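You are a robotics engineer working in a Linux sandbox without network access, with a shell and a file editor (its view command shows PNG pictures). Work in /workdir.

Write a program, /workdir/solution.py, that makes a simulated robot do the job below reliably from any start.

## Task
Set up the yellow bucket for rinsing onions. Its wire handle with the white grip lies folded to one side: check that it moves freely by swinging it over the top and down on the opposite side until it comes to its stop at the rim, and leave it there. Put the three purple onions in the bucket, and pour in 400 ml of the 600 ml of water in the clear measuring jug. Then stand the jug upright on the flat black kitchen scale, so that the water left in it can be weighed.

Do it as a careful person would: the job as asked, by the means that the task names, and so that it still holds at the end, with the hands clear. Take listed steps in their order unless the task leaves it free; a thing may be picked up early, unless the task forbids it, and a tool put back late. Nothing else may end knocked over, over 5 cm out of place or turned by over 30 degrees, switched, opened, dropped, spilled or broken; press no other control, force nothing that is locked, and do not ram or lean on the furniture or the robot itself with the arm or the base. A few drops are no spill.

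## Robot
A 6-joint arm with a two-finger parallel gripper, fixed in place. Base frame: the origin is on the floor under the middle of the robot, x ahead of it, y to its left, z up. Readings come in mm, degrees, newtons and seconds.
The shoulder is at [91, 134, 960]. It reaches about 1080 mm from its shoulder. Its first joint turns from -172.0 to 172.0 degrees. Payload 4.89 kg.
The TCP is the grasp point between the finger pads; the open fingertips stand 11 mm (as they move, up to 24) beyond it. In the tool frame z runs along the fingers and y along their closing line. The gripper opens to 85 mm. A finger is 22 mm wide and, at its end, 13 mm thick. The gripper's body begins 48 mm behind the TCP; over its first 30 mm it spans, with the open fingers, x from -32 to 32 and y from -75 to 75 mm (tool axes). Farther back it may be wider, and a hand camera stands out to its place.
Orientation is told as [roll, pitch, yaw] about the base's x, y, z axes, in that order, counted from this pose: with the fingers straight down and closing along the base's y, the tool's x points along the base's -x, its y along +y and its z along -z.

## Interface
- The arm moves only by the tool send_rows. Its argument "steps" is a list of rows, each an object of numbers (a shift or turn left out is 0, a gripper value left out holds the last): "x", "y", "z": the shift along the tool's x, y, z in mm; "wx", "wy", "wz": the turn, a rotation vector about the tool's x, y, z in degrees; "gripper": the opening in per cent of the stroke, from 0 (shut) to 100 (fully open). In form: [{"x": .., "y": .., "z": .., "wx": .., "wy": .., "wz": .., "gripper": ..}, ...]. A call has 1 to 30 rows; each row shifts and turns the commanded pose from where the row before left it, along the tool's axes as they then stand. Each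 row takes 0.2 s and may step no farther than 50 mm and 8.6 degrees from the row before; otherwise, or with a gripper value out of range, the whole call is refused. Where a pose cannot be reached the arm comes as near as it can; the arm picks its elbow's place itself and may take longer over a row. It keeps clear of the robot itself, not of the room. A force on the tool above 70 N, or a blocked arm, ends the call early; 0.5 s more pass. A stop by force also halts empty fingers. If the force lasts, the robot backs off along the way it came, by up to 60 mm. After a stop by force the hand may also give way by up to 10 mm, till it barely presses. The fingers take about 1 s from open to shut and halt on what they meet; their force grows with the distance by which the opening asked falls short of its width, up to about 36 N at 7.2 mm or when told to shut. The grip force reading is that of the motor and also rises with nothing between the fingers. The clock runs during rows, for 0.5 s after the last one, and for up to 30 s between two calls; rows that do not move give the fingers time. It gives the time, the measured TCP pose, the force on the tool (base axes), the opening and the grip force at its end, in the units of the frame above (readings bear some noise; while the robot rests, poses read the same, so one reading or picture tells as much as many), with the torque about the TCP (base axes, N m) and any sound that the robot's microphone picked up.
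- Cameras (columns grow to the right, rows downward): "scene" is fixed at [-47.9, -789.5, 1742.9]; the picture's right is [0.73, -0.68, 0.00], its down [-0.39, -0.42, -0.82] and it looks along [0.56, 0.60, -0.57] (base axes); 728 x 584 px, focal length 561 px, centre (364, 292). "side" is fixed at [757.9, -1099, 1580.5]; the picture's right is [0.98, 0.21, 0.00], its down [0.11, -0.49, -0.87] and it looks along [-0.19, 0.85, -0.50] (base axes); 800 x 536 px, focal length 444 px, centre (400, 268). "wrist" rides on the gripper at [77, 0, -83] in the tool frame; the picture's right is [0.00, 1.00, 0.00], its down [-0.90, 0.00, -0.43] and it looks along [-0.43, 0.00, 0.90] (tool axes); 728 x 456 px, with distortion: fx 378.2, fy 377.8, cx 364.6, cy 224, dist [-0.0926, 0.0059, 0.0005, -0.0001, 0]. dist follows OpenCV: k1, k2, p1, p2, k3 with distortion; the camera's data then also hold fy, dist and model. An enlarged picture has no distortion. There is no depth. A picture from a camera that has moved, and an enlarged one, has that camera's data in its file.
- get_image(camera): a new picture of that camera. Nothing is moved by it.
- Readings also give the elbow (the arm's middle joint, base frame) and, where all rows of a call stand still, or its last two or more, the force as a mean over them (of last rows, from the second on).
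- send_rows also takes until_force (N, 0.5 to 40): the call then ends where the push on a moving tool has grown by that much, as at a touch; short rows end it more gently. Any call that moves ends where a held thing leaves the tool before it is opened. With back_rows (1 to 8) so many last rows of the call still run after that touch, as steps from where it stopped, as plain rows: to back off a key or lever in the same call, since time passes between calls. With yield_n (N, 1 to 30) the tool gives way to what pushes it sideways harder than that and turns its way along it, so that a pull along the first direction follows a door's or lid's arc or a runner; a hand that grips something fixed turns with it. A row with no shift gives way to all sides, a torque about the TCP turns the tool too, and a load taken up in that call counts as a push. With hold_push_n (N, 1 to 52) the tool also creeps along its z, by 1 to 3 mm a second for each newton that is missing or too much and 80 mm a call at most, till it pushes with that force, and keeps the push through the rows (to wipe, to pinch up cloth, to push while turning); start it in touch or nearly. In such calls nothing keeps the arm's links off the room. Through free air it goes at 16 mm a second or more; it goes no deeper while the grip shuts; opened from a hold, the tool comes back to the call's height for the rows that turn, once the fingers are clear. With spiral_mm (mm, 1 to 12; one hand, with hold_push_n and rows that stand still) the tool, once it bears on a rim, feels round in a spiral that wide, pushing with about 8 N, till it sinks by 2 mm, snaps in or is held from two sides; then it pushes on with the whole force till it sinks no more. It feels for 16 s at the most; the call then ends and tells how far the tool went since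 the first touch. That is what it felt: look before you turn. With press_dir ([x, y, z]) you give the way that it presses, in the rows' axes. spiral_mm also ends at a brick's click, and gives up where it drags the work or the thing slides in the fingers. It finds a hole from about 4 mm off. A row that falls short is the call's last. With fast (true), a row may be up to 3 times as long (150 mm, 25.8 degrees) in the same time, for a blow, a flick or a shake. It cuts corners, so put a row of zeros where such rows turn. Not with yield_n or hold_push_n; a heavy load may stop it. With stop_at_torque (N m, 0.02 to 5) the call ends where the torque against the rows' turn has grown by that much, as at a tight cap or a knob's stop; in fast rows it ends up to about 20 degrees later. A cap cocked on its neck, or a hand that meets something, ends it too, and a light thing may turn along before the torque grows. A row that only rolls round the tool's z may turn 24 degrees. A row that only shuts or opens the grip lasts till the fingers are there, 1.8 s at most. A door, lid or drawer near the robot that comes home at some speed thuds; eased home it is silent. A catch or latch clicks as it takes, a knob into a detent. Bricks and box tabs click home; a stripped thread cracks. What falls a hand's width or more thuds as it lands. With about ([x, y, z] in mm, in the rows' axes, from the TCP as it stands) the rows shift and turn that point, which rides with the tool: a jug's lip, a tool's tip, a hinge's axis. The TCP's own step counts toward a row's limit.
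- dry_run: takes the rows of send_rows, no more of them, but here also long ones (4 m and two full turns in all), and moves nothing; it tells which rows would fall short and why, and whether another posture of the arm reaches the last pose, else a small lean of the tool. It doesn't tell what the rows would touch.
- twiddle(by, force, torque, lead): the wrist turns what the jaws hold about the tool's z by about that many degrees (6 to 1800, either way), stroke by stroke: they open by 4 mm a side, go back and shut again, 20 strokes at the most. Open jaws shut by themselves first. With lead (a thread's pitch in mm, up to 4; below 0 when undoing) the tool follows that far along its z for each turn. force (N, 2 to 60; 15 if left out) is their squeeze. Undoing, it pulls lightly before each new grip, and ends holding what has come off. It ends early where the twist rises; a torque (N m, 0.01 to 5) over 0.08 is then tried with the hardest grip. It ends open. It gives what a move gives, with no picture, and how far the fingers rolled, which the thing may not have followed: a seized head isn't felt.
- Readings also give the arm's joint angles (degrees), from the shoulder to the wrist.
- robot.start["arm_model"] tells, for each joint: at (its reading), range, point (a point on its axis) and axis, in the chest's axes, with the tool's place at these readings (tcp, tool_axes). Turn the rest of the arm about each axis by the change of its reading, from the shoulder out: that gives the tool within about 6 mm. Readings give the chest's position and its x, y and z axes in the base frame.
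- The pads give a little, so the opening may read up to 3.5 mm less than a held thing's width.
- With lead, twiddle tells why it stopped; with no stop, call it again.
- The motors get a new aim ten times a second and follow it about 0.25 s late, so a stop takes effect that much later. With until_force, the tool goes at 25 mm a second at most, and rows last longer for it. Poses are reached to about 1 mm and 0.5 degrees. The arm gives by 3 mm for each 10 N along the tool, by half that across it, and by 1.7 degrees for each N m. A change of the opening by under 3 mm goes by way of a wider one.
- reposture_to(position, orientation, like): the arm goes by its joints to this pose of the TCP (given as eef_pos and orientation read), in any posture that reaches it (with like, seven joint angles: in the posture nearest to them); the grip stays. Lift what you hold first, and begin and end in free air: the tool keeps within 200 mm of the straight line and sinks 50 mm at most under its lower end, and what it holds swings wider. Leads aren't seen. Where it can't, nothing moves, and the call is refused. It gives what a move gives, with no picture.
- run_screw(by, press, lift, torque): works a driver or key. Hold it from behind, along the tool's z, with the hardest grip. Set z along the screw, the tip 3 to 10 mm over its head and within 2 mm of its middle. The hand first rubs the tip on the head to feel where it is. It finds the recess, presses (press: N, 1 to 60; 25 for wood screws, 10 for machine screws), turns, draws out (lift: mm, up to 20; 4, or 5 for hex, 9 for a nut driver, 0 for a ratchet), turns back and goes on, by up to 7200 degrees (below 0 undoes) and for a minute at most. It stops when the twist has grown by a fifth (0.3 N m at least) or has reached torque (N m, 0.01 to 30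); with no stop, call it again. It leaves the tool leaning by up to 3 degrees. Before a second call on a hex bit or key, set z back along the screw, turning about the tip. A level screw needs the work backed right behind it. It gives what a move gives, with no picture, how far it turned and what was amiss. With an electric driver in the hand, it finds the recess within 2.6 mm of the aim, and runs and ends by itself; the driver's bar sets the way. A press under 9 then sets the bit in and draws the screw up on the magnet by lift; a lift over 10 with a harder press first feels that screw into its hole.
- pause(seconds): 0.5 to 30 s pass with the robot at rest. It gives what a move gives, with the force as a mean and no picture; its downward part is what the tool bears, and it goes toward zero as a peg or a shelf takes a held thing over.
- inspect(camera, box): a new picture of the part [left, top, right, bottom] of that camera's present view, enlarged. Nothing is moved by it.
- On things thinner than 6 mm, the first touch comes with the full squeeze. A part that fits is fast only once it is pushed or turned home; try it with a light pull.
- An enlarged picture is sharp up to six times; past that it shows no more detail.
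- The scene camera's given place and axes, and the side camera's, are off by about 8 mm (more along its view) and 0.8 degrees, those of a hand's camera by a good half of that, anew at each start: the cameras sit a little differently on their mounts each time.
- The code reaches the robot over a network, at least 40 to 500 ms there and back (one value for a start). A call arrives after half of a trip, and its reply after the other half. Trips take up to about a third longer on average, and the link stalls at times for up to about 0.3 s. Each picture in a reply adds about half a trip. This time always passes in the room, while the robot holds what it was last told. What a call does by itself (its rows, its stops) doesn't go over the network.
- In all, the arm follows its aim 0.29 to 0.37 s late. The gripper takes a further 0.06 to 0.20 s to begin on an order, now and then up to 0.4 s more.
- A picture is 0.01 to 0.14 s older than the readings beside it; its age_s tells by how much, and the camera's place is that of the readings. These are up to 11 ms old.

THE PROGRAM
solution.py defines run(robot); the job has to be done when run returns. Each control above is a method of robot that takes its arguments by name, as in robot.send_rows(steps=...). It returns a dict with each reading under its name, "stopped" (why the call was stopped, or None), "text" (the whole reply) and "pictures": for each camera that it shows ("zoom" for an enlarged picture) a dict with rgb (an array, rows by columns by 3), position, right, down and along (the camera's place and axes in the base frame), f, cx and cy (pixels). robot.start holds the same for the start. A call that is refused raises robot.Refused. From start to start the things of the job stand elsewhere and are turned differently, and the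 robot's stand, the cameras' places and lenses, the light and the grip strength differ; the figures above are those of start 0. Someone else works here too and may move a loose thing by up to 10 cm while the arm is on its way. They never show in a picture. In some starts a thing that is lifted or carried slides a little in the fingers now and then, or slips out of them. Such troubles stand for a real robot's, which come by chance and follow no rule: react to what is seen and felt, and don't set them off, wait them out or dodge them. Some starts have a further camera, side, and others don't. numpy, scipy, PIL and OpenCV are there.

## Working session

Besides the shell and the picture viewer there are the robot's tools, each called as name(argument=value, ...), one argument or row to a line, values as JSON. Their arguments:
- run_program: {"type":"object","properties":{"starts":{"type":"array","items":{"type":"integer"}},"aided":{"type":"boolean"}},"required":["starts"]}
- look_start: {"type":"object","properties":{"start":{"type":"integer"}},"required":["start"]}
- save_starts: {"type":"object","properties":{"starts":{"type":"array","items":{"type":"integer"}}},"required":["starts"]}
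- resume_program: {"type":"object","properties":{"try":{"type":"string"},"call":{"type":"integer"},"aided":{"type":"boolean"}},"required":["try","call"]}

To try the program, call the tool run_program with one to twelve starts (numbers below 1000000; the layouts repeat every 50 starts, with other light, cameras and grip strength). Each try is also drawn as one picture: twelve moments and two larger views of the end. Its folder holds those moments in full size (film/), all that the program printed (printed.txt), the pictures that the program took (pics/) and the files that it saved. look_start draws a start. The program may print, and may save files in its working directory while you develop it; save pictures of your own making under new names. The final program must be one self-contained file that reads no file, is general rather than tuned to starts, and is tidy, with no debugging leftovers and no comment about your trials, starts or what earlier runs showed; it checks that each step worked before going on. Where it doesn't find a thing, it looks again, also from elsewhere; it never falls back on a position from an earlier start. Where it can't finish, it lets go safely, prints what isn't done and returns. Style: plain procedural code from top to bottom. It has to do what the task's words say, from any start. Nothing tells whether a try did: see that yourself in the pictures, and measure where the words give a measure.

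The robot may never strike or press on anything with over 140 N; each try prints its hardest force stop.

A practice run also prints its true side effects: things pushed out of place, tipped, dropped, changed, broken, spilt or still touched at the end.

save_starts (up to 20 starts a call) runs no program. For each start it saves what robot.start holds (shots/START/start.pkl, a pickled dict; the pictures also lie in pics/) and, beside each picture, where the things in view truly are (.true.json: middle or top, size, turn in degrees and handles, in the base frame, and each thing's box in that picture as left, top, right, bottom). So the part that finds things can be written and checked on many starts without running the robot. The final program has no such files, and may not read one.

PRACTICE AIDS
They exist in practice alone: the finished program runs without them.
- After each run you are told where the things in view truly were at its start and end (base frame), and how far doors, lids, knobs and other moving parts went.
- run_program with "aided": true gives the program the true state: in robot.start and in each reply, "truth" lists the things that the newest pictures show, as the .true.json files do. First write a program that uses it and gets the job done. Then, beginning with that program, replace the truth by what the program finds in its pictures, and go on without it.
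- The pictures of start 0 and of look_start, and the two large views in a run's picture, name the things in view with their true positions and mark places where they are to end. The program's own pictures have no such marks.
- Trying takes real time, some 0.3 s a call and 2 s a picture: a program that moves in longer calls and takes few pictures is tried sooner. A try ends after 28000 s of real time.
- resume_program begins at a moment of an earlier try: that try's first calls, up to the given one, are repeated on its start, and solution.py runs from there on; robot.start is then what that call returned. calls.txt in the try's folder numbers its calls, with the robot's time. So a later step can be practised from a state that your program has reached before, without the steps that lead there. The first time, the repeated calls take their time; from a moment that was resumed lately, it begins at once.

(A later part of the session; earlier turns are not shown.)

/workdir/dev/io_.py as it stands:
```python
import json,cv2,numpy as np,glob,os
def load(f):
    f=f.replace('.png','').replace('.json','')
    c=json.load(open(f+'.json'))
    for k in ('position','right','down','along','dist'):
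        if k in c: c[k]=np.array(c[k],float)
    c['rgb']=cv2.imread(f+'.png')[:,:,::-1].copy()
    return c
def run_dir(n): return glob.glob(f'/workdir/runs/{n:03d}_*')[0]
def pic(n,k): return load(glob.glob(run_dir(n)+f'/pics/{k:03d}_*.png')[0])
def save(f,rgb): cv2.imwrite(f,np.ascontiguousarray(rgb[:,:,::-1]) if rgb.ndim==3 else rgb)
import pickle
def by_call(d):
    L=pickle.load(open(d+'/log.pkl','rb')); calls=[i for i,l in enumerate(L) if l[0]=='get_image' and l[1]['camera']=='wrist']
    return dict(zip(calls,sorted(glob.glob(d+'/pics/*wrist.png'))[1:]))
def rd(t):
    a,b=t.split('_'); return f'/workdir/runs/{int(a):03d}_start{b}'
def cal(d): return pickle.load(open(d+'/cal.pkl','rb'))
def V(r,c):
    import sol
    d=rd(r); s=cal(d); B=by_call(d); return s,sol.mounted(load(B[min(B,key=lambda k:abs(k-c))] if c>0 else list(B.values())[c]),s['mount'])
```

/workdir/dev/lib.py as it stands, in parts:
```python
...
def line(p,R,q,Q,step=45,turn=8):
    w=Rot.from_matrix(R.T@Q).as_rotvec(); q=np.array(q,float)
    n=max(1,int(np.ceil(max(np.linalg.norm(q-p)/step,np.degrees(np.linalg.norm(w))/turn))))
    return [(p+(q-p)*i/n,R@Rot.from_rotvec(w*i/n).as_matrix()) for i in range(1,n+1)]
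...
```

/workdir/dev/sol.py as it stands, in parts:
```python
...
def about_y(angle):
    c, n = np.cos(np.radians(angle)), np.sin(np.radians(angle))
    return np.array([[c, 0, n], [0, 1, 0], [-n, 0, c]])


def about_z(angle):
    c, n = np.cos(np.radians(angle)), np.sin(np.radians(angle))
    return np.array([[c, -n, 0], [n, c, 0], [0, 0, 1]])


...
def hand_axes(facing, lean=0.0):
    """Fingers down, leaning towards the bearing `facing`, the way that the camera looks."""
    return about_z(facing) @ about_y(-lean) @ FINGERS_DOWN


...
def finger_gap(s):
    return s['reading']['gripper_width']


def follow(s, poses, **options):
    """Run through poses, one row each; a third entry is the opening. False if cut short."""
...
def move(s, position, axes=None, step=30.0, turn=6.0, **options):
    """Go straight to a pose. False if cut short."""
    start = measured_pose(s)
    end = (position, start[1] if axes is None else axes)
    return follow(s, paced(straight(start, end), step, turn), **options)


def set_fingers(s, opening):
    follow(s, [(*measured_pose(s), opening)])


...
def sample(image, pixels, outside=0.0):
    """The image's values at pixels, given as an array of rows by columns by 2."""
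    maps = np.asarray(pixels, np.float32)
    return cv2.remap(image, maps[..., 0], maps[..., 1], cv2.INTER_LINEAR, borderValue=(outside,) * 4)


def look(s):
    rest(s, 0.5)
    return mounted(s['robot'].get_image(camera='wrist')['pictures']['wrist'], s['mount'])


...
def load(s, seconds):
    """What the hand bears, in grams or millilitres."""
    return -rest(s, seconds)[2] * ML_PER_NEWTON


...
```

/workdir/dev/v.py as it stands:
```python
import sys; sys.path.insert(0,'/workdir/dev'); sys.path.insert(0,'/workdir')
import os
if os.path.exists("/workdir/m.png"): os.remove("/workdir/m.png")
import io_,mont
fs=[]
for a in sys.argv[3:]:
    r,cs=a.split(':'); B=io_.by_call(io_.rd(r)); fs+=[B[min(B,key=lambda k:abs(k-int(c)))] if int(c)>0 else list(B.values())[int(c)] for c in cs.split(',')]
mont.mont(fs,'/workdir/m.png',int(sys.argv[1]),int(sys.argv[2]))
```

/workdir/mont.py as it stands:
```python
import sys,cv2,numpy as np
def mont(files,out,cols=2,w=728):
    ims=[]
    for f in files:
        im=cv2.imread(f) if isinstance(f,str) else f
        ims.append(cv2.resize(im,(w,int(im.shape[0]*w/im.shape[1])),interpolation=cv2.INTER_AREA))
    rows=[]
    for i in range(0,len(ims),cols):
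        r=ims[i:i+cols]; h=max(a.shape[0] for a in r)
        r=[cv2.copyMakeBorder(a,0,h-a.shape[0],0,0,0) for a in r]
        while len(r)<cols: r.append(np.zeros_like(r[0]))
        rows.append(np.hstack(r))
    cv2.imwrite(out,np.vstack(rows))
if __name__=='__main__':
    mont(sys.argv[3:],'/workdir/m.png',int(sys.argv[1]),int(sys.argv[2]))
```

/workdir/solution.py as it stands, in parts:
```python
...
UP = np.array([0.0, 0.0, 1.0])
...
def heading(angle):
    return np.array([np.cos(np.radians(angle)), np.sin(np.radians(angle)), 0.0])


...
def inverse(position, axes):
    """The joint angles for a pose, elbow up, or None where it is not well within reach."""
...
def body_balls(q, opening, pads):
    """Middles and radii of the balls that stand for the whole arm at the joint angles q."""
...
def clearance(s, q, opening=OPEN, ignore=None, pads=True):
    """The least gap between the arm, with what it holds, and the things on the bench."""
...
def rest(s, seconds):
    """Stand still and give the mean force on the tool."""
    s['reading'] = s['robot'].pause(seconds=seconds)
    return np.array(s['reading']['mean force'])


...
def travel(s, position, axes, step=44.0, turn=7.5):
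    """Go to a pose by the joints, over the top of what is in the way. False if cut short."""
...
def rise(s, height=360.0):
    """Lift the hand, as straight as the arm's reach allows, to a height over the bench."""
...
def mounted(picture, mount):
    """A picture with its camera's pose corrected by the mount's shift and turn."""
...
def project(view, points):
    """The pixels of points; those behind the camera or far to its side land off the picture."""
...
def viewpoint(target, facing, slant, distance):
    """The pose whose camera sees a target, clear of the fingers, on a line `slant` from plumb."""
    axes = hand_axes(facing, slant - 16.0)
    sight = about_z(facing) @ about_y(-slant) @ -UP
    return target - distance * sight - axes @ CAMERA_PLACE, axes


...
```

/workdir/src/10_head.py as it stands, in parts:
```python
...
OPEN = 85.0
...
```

View /workdir/m.png

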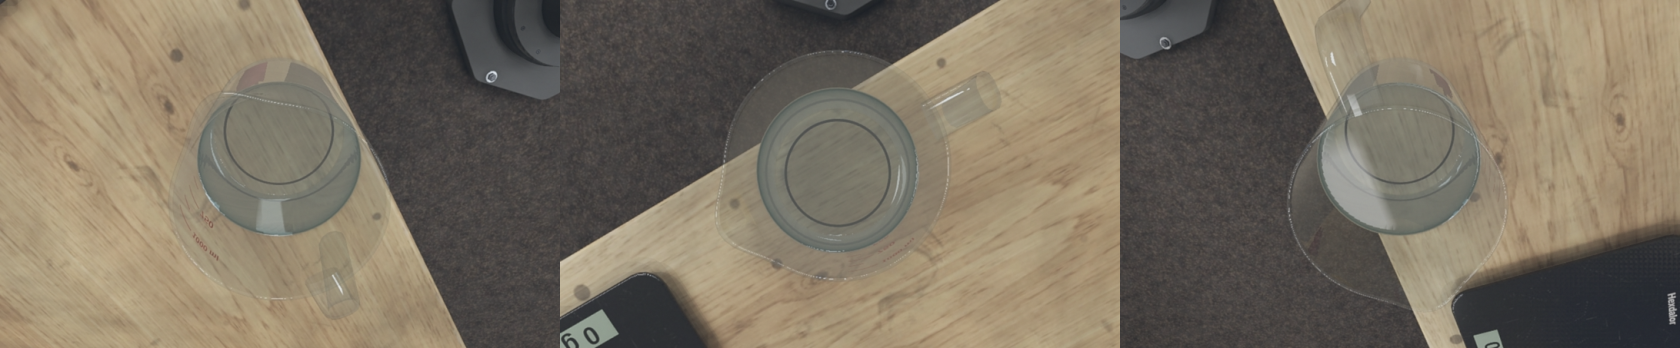

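```bash
cd /workdir && cat > dev/mkexp.py <<'E'
"""usage: mkexp.py RUN_START call body.py : builds solution.py for a resume with the state of that run"""
import sys,re,pickle,numpy as np
sys.path.insert(0,'/workdir/dev'); import io_,glob
d=io_.rd(sys.argv[1]); call=int(sys.argv[2]); c=io_.cal(d)
N=[l for l in open(d+'/notes.txt') if int(l.split()[0])<=call+1]
def last(name):
    for l in N[::-1]:
        m=re.search(name+r' -> \[*(\[[-0-9., ]+\])',l)
        if m: return m.group(1)
fac=[l for l in N if 'best_bearing' in l]; fac=fac[-1].split('->')[1].split()[0] if fac else 'None'
st=f'''
def state(robot):
    A=np.array
    return {{'robot':robot,'reading':robot.start,'mount':A({c['mount'].tolist()}),'bench':{c['bench']},'wood':A({c['wood'].tolist()}),
      'bucket':{{'foot':A({last('fit_bucket')}),'spout':None}},'jug':{{'foot':A({last('see_jug')}),'facing':{fac}}},'pan':A({last('see_scale')}),'onions':[],'clutter':None,'held':None}}
'''
src=''.join(open(f).read() for f in sorted(glob.glob('/workdir/src/*.py')))
open('/workdir/solution.py','w').write(src+st+open(sys.argv[3]).read()+open('/workdir/dev/logwrap.py').read())
print(st)
E
cat > dev/e1.py <<'E'
def zoom(s,cam,pt,half):
    p=s['robot'].get_image(camera=cam)['pictures'][cam]
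    v=mounted(p,s['mount'] if cam=='wrist' else np.zeros(6)); u=project(v,pt); h=half*v['focal'][0]/np.linalg.norm(pt-v['place'])
    s['robot'].inspect(camera=cam,box=[int(max(0,u[0]-h*1.3)),int(max(0,u[1]-h)),int(u[0]+h*1.3),int(u[1]+h)])
def run(robot):
    s=state(robot); j=s['jug']; pt=j['foot']+40*heading(j['facing'])+75*UP
    for turn in (90,-90,60,-60,120,-120):
      for slant in (78,70,60):
        pose=viewpoint(pt,j['facing']+turn,slant,270); q=inverse(*pose)
        if q is not None and clearance(s,q)>15 and (body_balls(q,85,True)[0][:,2]-body_balls(q,85,True)[1]).min()>930:
            print(turn,slant); rise(s); travel(s,*pose); rest(s,0.5); zoom(s,'wrist',pt,90); break
    rise(s); zoom(s,'scene',pt,100)
E
python3 dev/mkexp.py 23_45 114 dev/e1.py; sed -n 113,117p runs/023_start45/calls.txt
```

```text
def state(robot):
    A=np.array
    return {'robot':robot,'reading':robot.start,'mount':A([-1.3948068126097386, -0.7217515674481484, -1.2972664770306197, -0.03932425622625059, 0.3356973518750907, 0.39798878798670173]),'bench':900.3093216406196,'wood':A([195.0, 175.0, 147.0]),
      'bucket':{'foot':A([622.2, 331.1, 900.3]),'spout':None},'jug':{'foot':A([566.5, -215.0, 900.3]),'facing':-48.2},'pan':A([611.0, -496.0, 919.3]),'onions':[],'clutter':None,'held':None}

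113 283.4 s send_rows
114 284.5 s pause
115 284.7 s get_image
116 292.0 s send_rows
117 293.2 s pause
```

resume_program(
  try="023_start45",
  call=114,
)

```text
start 45: the program ran to its end; ended at 284 s after 3 calls; force stops 0; side effects: none; picture: runs/024_start45/film.png
truly, at the start (base frame, mm): bucket handle middle [614.0, 195.0, 1138.0], turned to -93.0 degrees (shut 93.0, open -93.0); red onion middle [481.0, 87.0, 932.0], turned 92.0 degrees; bucket middle [619.0, 328.0, 1032.0], turned 178.0 degrees; red onion middle [633.0, -12.0, 931.0], turned 109.0 degrees; red onion middle [938.0, 35.0, 926.0], turned 158.0 degrees; measuring jug middle [577.0, -227.0, 972.0], turned -47.0 degrees; kitchen scale pan top [612.0, -500.0, 918.0], turned -90.0 degrees
truly, at the end (base frame, mm): bucket handle middle [628.0, 463.0, 1138.0], turned to 93.0 degrees (shut 93.0, open -93.0); red onion middle [652.0, 322.0, 936.0], turned 133.0 degrees; bucket middle [622.0, 330.0, 1032.0], turned 177.0 degrees; red onion middle [564.0, 304.0, 928.0], turned 67.0 degrees; red onion middle [612.0, 253.0, 933.0], turned -122.0 degrees; measuring jug middle [577.0, -227.0, 972.0], turned -47.0 degrees; kitchen scale pan top [612.0, -500.0, 918.0], turned -90.0 degrees; kitchen scale middle [594.0, -500.0, 909.0], turned -90.0 degrees
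truly, parts that move: bucket handle turns from 93 (shut) to -93 (open) degrees: -93 at the start, -93 to 93 on the way, 93 at the end; kitchen scale tare button slides from 0 (shut) to 2 (open) mm: -0 at the start, -0 to -0 on the way, -0 at the end; spray bottle trigger turns from 0 (shut) to 20 (open) degrees: -0 at the start, -0 to -0 on the way, -0 at the end; left packing bench drawer slides from 0 (shut) to 415 (open) mm: 0 at the start, 0 to 0 on the way, 0 at the end
```

```bash
cd /workdir && python3 - <<'E'
import sys; sys.path.insert(0,'.')
import solution as S, numpy as np
class R: start={}
s=S.state(R); j=s['jug']; pt=j['foot']+40*S.heading(j['facing'])+75*S.UP
for turn in (90,-90,70,-70,110,-110):
  for slant in (78,70,60,50):
    for dist in (270,350):
        pose=S.viewpoint(pt,j['facing']+turn,slant,dist); q=S.inverse(*pose)
        if q is not None:
            m,r=S.body_balls(q,85,True); print(turn,slant,dist,round(S.clearance(s,q)),round((m[:,2]-r).min()))
E
ls runs/024_start45/pics; rm -f m.png; cp runs/024_start45/pics/*zoom.png m.png
```

```text
90 78 270 79 898
90 78 350 136 898
90 70 270 72 898
90 70 350 136 898
90 60 270 68 898
90 60 350 136 898
90 50 270 69 898
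90 50 350 136 898
-90 78 270 79 898
-90 70 270 72 898
-90 60 270 68 898
-90 50 270 69 898
-90 50 350 136 898
70 78 270 66 898
70 78 350 136 898
70 70 270 60 898
70 70 350 136 898
70 60 270 59 898
70 60 350 136 898
70 50 270 63 898
70 50 350 136 898
-70 78 270 66 898
-70 78 350 57 898
-70 70 270 60 898
-70 70 350 101 898
-70 60 270 59 898
-70 60 350 136 898
-70 50 270 63 898
-70 50 350 136 898
110 78 270 92 898
110 78 350 136 898
110 70 270 85 898
110 70 350 136 898
110 60 270 78 898
110 60 350 136 898
110 50 270 76 898
110 50 350 136 898
-110 50 270 76 898
147_scene.json
147_scene.png
148_zoom.json
148_zoom.png
```

View /workdir/m.png

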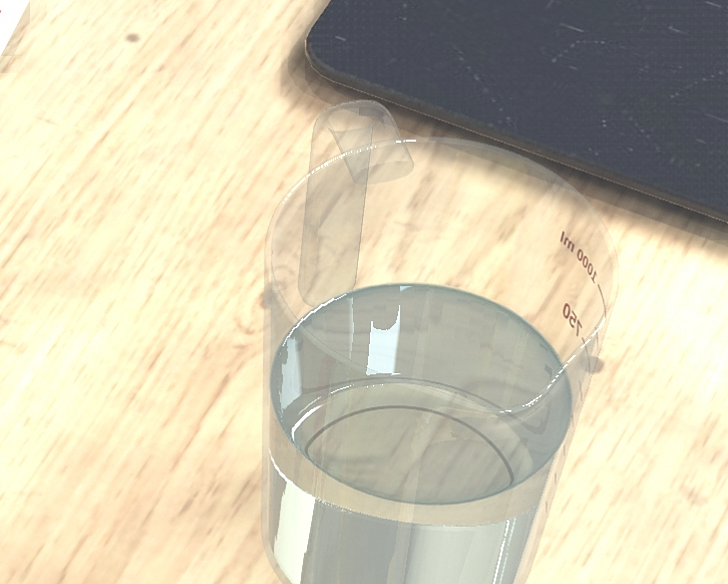

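```bash
cd /workdir && sed -i 's/(body_balls(q,85,True)\[0\]\[:,2\]-body_balls(q,85,True)\[1\]).min()>930/(body_balls(q,85,True)[0][:,2]-body_balls(q,85,True)[1])[10:].min()>915/; s/for turn in (90,-90,60,-60,120,-120)/for turn in (90,-90,45)/; s/(78,70,60)/(72,66,60)/' dev/e1.py && python3 dev/mkexp.py 23_45 114 dev/e1.py >/dev/null
```

```text
(no output)
```

resume_program(
  try="023_start45",
  call=114,
)

```text
start 45: the program ran to its end; ended at 321 s after 19 calls; force stops 0; side effects: none; picture: runs/025_start45/film.png
truly, at the start (base frame, mm): bucket handle middle [614.0, 195.0, 1138.0], turned to -93.0 degrees (shut 93.0, open -93.0); red onion middle [481.0, 87.0, 932.0], turned 92.0 degrees; bucket middle [619.0, 328.0, 1032.0], turned 178.0 degrees; red onion middle [633.0, -12.0, 931.0], turned 109.0 degrees; red onion middle [938.0, 35.0, 926.0], turned 158.0 degrees; measuring jug middle [577.0, -227.0, 972.0], turned -47.0 degrees; kitchen scale pan top [612.0, -500.0, 918.0], turned -90.0 degrees
truly, at the end (base frame, mm): bucket handle middle [628.0, 463.0, 1138.0], turned to 93.0 degrees (shut 93.0, open -93.0); red onion middle [652.0, 322.0, 936.0], turned 133.0 degrees; bucket middle [622.0, 330.0, 1032.0], turned 177.0 degrees; red onion middle [564.0, 304.0, 928.0], turned 67.0 degrees; red onion middle [612.0, 253.0, 933.0], turned -122.0 degrees; measuring jug middle [577.0, -227.0, 972.0], turned -47.0 degrees; kitchen scale pan top [612.0, -500.0, 918.0], turned -90.0 degrees
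truly, parts that move: bucket handle turns from 93 (shut) to -93 (open) degrees: -93 at the start, -93 to 93 on the way, 93 at the end; kitchen scale tare button slides from 0 (shut) to 2 (open) mm: -0 at the start, -0 to -0 on the way, -0 at the end; spray bottle trigger turns from 0 (shut) to 20 (open) degrees: -0 at the start, -0 to -0 on the way, -0 at the end; left packing bench drawer slides from 0 (shut) to 415 (open) mm: 0 at the start, 0 to 0 on the way, 0 at the end
90 72
-90 72
45 72
```

```bash
cd /workdir && cat > dev/prof.py <<'E'
import sys; sys.path.insert(0,'/workdir/dev'); import io_,sol as S,glob,numpy as np,cv2
c=io_.cal(io_.rd('23_45')); foot=np.array([566.5,-215,900.3]); o=S.heading(-47.5); out=[]
for f in sorted(glob.glob('/workdir/runs/025_start45/pics/*zoom.png'))[:2]:
    v=S.mounted(io_.load(f),c['mount'])
    r,h=np.meshgrid(np.arange(30,125,0.2),np.arange(165,15,-0.2))
    P=foot+r[...,None]*o+h[...,None]*S.UP
    im=S.sample(v['rgb'],S.project(v,P)).astype(float)
    im=np.clip((im-np.percentile(im,8))/(np.percentile(im,97)-np.percentile(im,8))*255,0,255).astype(np.uint8)
    for x in range(40,125,10): cv2.line(im,(int((x-30)*5),0),(int((x-30)*5),8),(255,0,0)); cv2.putText(im,str(x),(int((x-30)*5)-10,20),0,0.4,(255,0,0))
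    for y in range(20,165,10): cv2.line(im,(465,int((165-y)*5)),(475,int((165-y)*5)),(255,0,0)); cv2.putText(im,str(y),(435,int((165-y)*5)+4),0,0.4,(255,0,0))
    out.append(im)
io_.save('/workdir/m.png',np.hstack(out))
E
rm -f m.png; python3 dev/prof.py
```

```text
(no output)
```

View /workdir/m.png

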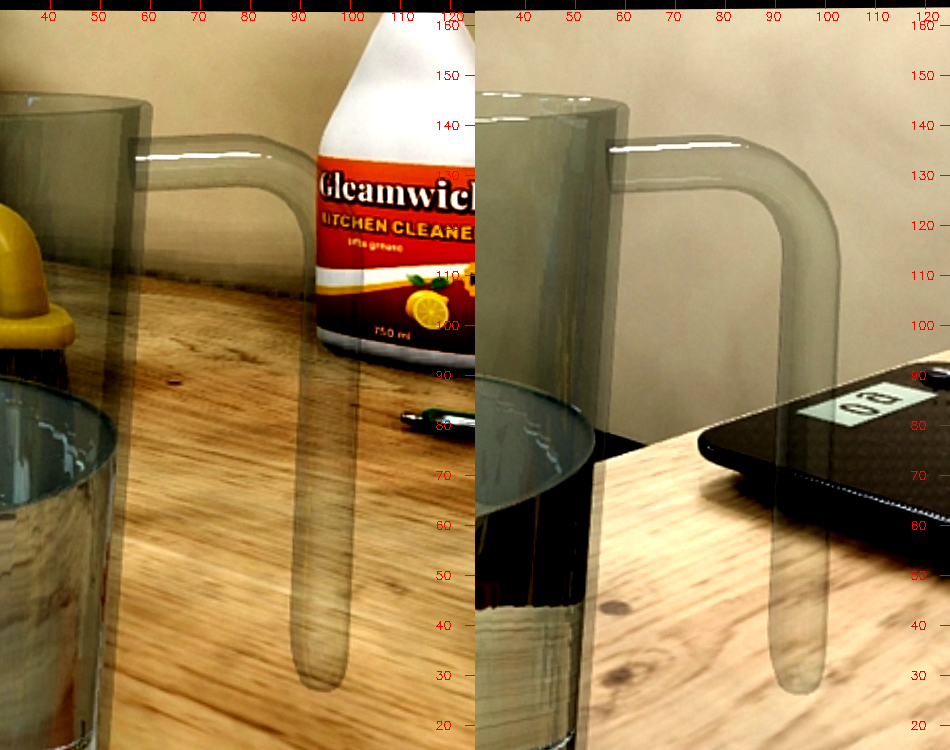

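```bash
cd /workdir && cat > dev/e2.py <<'E'
def zoom(s,cam,pt,half):
    p=s['robot'].get_image(camera=cam)['pictures'][cam]
    v=mounted(p,s['mount'] if cam=='wrist' else np.zeros(6)); u=project(v,pt); h=half*v['focal'][0]/np.linalg.norm(pt-v['place'])
    s['robot'].inspect(camera=cam,box=[int(max(0,u[0]-h*1.3)),int(max(0,u[1]-h)),int(u[0]+h*1.3),int(u[1]+h)])
def rep(s,t):
    f=rest(s,2); r=s['reading']; T=np.array(r['wrist_torque'])
    print('  ',t,'gap',r['gripper_width'],'grip',r['gripper_force'],'F',f.round(1),'T',T,'z',round(r['eef_pos'][2]-s['bench'],1))
def run(robot):
    s=state(robot); j=s['jug']; foot=j['foot']; spout=j['facing']+180
    def pose(H,roll): return foot-79.5*heading(spout)+H*UP, about_z(spout)@about_y(-2.3)@hand_axes(roll)
    roll=min((90,-90),key=lambda r:abs(inverse(*pose(200,r))[5]) if inverse(*pose(200,r)) is not None else 999)
    rise(s); travel(s,*pose(220,roll)); look(s); move(s,*pose(180,roll)); look(s)
    for H,short in ((125,None),(117,None),(110,None),(117,5),(117,3.5),(117,2.5),(117,1.5)):
        print(H,short); p,a=pose(H,roll)
        move(s,p,a,step=10,until_force=3)
        set_fingers(s,0 if short is None else w-short); rep(s,'shut')
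        if short is None and H==117: w=finger_gap(s)+1.0
        move(s,p+8*UP,a,step=3); rep(s,'up8')
        move(s,p+25*UP,a,step=5); rep(s,'up25')
        if short is None:
            look(s)
            if H==117: zoom(s,'scene',p,120)
            follow(s,[(p+h*UP,a) for h in (70,70,25,25,70,70,25,25)]); rep(s,'bounced')
        ok=move(s,p-4*UP,a,step=4,until_force=4); rep(s,'down')
        set_fingers(s,OPEN)
    move(s,*pose(220,roll)); look(s)
E
python3 dev/mkexp.py 23_45 114 dev/e2.py >/dev/null
```

```text
(no output)
```

resume_program(
  try="023_start45",
  call=114,
)

```text
start 45: the program ran to its end; ended at 473 s after 94 calls; force stops 0; side effects: none; picture: runs/026_start45/film.png
truly, at the start (base frame, mm): bucket handle middle [614.0, 195.0, 1138.0], turned to -93.0 degrees (shut 93.0, open -93.0); red onion middle [481.0, 87.0, 932.0], turned 92.0 degrees; bucket middle [619.0, 328.0, 1032.0], turned 178.0 degrees; red onion middle [633.0, -12.0, 931.0], turned 109.0 degrees; red onion middle [938.0, 35.0, 926.0], turned 158.0 degrees; measuring jug middle [577.0, -227.0, 972.0], turned -47.0 degrees; kitchen scale pan top [612.0, -500.0, 918.0], turned -90.0 degrees
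truly, at the end (base frame, mm): bucket handle middle [628.0, 463.0, 1138.0], turned to 93.0 degrees (shut 93.0, open -93.0); red onion middle [652.0, 322.0, 936.0], turned 133.0 degrees; bucket middle [622.0, 330.0, 1032.0], turned 177.0 degrees; red onion middle [564.0, 304.0, 928.0], turned 67.0 degrees; red onion middle [612.0, 253.0, 933.0], turned -122.0 degrees; measuring jug middle [578.0, -227.0, 972.0], turned -43.0 degrees; kitchen scale pan top [612.0, -500.0, 918.0], turned -90.0 degrees; kitchen scale middle [594.0, -500.0, 909.0], turned -90.0 degrees; marker pen middle [824.0, -400.0, 909.0], turned -82.0 degrees; pen middle [904.0, -240.0, 905.0], turned -78.0 degrees; kitchen scale tare button middle [508.0, -555.0, 919.0], slid to -0.0 (shut 0.0, open 2.0); large sizing ring middle [810.0, -564.0, 949.0], turned 0.0 degrees; small sizing ring middle [655.0, -659.0, 936.0], turned 0.0 degrees; scrubbing brush middle [824.0, 33.0, 942.0], turned -90.0 degrees; lid middle [974.0, -470.0, 996.0], turned -90.0 degrees; spray bottle trigger middle [1004.0, -83.0, 1125.0], turned to -0.0 degrees (shut 0.0, open 20.0)
truly, parts that move: bucket handle turns from 93 (shut) to -93 (open) degrees: -93 at the start, -93 to 93 on the way, 93 at the end; kitchen scale tare button slides from 0 (shut) to 2 (open) mm: -0 at the start, -0 to -0 on the way, -0 at the end; spray bottle trigger turns from 0 (shut) to 20 (open) degrees: -0 at the start, -0 to -0 on the way, -0 at the end; left packing bench drawer slides from 0 (shut) to 415 (open) mm: 0 at the start, 0 to 0 on the way, 0 at the end
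125 None
   shut gap 48.7 grip 20.5 F [-1.5  2.   0.3] T [ 0.02  0.   -0.04] z 125.7
   up8 gap 48.3 grip 20.8 F [ 0.   0.1 -6.7] T [-0.35 -0.33  0.  ] z 130.4
   up25 gap 48.3 grip 20.3 F [-0.1  0.1 -7.4] T [-0.43 -0.37 -0.02] z 152.1
   bounced gap 48.3 grip 20.8 F [ 0.1 -0.1 -7.4] T [-0.39 -0.36  0.  ] z 150.3
   down gap 48.3 grip 20.7 F [-0.1  0.  -6.6] T [-0.42 -0.38  0.  ] z 131.1
117 None
   shut gap 48.8 grip 21.2 F [ 1.6 -2.4  2.3] T [0.11 0.01 0.04] z 117.5
   up8 gap 48.8 grip 20.5 F [-0.1  0.1 -7.1] T [-0.37 -0.34 -0.02] z 122.5
   up25 gap 48.8 grip 20.4 F [-0.   0.  -7.4] T [-0.42 -0.36  0.01] z 143.4
   bounced gap 48.8 grip 21.0 F [-0.1 -0.  -7.3] T [-0.41 -0.39  0.01] z 142.7
   down gap 48.8 grip 20.7 F [ 0.  -0.1 -7.5] T [-0.41 -0.4   0.01] z 123.4
110 None
   shut gap 49.5 grip 20.3 F [ 0.8 -2.3  2.8] T [-0.32 -0.14  0.06] z 110.8
   up8 gap 49.5 grip 19.9 F [ 0.1  0.1 -7.5] T [-0.38 -0.39  0.02] z 114.5
   up25 gap 49.5 grip 19.5 F [-0.1  0.1 -7.5] T [-0.42 -0.37  0.04] z 137.3
   bounced gap 49.3 grip 20.2 F [ 0.1 -0.  -7.3] T [-0.41 -0.39 -0.04] z 136.1
   down gap 49.3 grip 20.6 F [-0.1  0.2 -6.8] T [-0.41 -0.32 -0.04] z 110.8
117 5
   shut gap 49.3 grip 10.7 F [ 0.  -0.1  0.1] T [-0.01  0.02  0.01] z 117.3
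   up8 gap 48.8 grip 9.7 F [-0.2  0.5 -5.5] T [-0.08 -0.03  0.  ] z 122.5
   up25 gap 49.5 grip 12.3 F [ 0.4 -1.  -0.1] T [-0.01 -0.02  0.04] z 142.7
   down gap 48.0 grip 8.7 F [-0.9  0.8  0.1] T [ 0.01 -0.01  0.05] z 131.9
117 3.5
   shut gap 49.0 grip 5.3 F [-1.7  1.9  1.7] T [ 0.08  0.03 -0.01] z 117.8
   up8 gap 49.0 grip 4.7 F [-0.7  0.4 -4.2] T [-0.1  -0.05  0.07] z 122.3
   up25 gap 50.4 grip 10.0 F [-0.1 -0.1 -7.5] T [-0.42 -0.32 -0.01] z 143.3
   down gap 50.0 grip 9.2 F [-0.1  0.1 -7.5] T [-0.39 -0.34  0.  ] z 130.1
117 2.5
   shut gap 48.8 grip 3.3 F [ 1.8 -1.8  2.4] T [-0.06 -0.09  0.02] z 117.9
   up8 gap 48.8 grip 2.6 F [-1.   0.3 -4. ] T [-0.03 -0.02  0.08] z 122.7
   up25 gap 51.3 grip 7.7 F [-0.  -0.2 -7.5] T [-0.38 -0.36  0.04] z 143.4
   down gap 51.3 grip 8.2 F [ 0.1 -0.  -7. ] T [-0.34 -0.33  0.  ] z 136.7
117 1.5
   shut gap 48.8 grip 1.3 F [ 1.8 -1.8  1.1] T [-0.05 -0.03 -0.01] z 118.0
   up8 gap 48.7 grip 1.2 F [ 1.3 -1.2 -1.2] T [-0.01 -0.01  0.01] z 124.2
   up25 gap 48.1 grip 0.2 F [ 0.1  0.  -0. ] T [-0.01 -0.02  0.  ] z 142.4
   down gap 48.1 grip 0.3 F [ 0.3 -0.4 -0.1] T [-0.02 -0.01  0.  ] z 134.9
```

```bash
cd /workdir && rm -f m.png && python3 -c "
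import mont,glob
fs=sorted(glob.glob('runs/026_start45/pics/*wrist.png'))+sorted(glob.glob('runs/026_start45/pics/*zoom.png'))
print(fs); mont.mont([fs[i] for i in (0,1,3,-3,-2,-1)],'m.png',3,520)"
```

```text
['runs/026_start45/pics/150_wrist.png', 'runs/026_start45/pics/153_wrist.png', 'runs/026_start45/pics/163_wrist.png', 'runs/026_start45/pics/179_wrist.png', 'runs/026_start45/pics/196_wrist.png', 'runs/026_start45/pics/249_wrist.png', 'runs/026_start45/pics/181_zoom.png']
```

View /workdir/m.png

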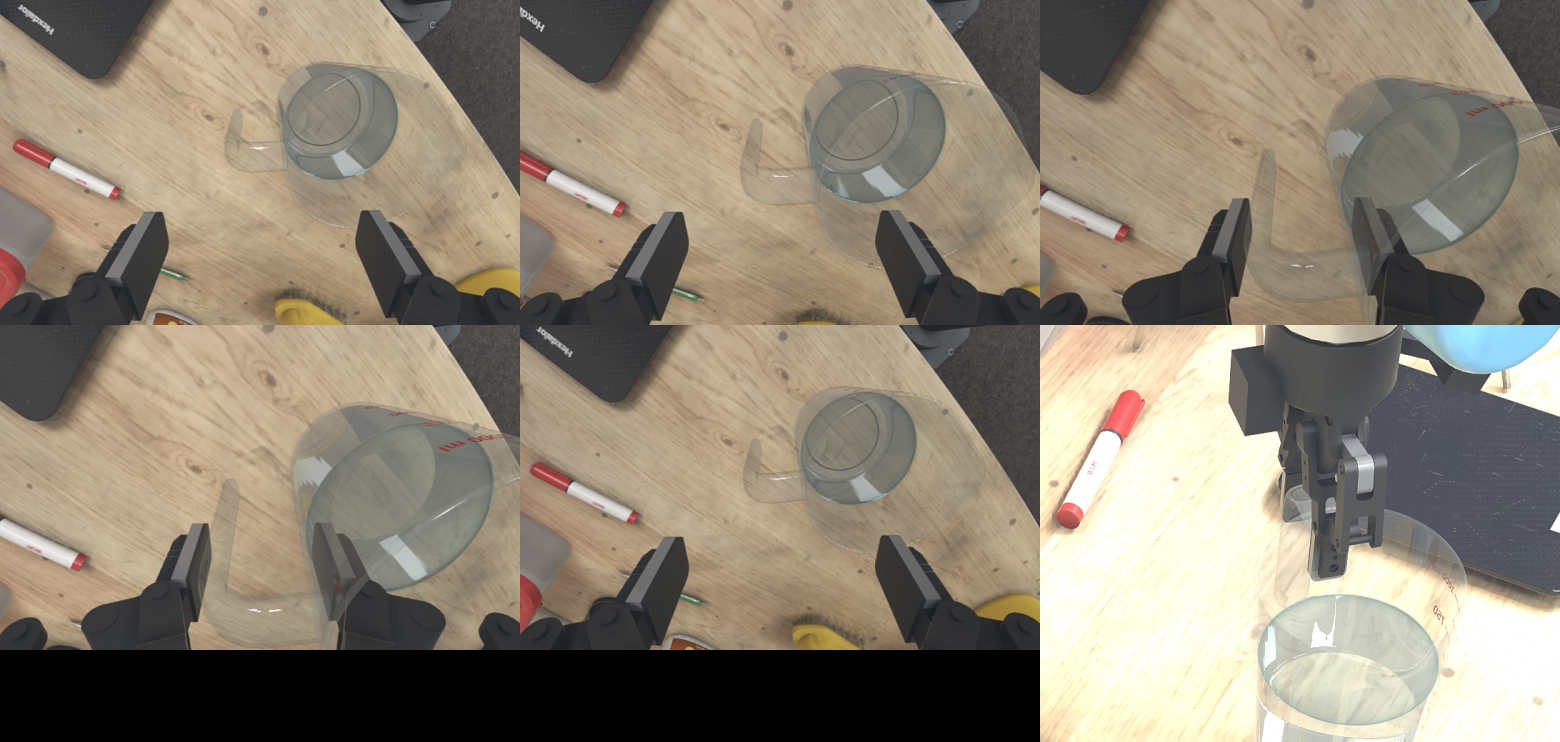

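```bash
cd /workdir && grep -E "STOP|-> False" runs/02[0-3]_*/notes.txt | grep -vE "changed by as much|see_grip|see_bare|jug_in_place" | cut -c1-210 | head -30; python3 dev/v.py 3 520 23_35:68,71,74,79,90,147
```

```text
runs/021_start0/notes.txt:  36 t= 106.4 carry_handle_over -> False  (3.9s)
runs/021_start0/notes.txt:  60 t=   0.0 bucket_in_place -> False  (0.1s)
runs/021_start0/notes.txt:  68 t=   0.0 bucket_in_place -> False  (0.2s)
runs/021_start0/notes.txt:  76 t=   0.0 bucket_in_place -> False  (0.1s)
runs/021_start0/notes.txt:  84 t=   0.0 bucket_in_place -> False  (0.2s)
runs/021_start17/notes.txt:  36 t=  86.4 carry_handle_over -> False  (3.2s)
runs/021_start17/notes.txt:  83 t=   0.0 take_onion -> False  (1.6s)
runs/021_start17/notes.txt: 109 t=   0.0 take_onion -> False  (0.8s)
runs/021_start17/notes.txt: 135 t=   0.0 take_onion -> False  (1.3s)
runs/021_start17/notes.txt: 161 t=   0.0 take_onion -> False  (0.7s)
runs/021_start17/notes.txt: 187 t=   0.0 take_onion -> False  (0.9s)
runs/021_start17/notes.txt: 213 t=   0.0 take_onion -> False  (0.8s)
runs/021_start17/notes.txt: 239 t=   0.0 take_onion -> False  (1.1s)
runs/021_start17/notes.txt: 265 t=   0.0 take_onion -> False  (0.8s)
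runs/021_start17/notes.txt: 291 t=   0.0 take_onion -> False  (0.8s)
runs/021_start17/notes.txt: 317 t=   0.0 take_onion -> False  (0.5s)
runs/021_start44/notes.txt:  21 t=   0.0 grip_lies_at -> False  (0.4s)
runs/021_start44/notes.txt:  30 t=   0.0 grip_lies_at -> False  (0.6s)
runs/021_start44/notes.txt:  42 t=   0.0 grip_lies_at -> False  (0.3s)
runs/021_start44/notes.txt:  51 t=   0.0 grip_lies_at -> False  (0.7s)
runs/021_start44/notes.txt:  63 t=   0.0 grip_lies_at -> False  (0.3s)
runs/021_start44/notes.txt:  72 t=   0.0 grip_lies_at -> False  (0.7s)
runs/021_start44/notes.txt:  84 t=   0.0 grip_lies_at -> False  (0.4s)
runs/021_start44/notes.txt:  93 t=   0.0 grip_lies_at -> False  (0.7s)
runs/021_start44/notes.txt: 105 t=   0.0 grip_lies_at -> False  (0.3s)
runs/021_start44/notes.txt: 114 t=   0.0 grip_lies_at -> False  (0.5s)
runs/021_start46/notes.txt:  31 t=   0.0 grip_lies_at -> False  (0.7s)
runs/021_start46/notes.txt:  40 t=   0.0 grip_lies_at -> False  (0.5s)
runs/021_start46/notes.txt:  55 t=   0.0 grip_lies_at -> False  (0.6s)
runs/021_start46/notes.txt:  64 t=   0.0 grip_lies_at -> False  (0.5s)
```

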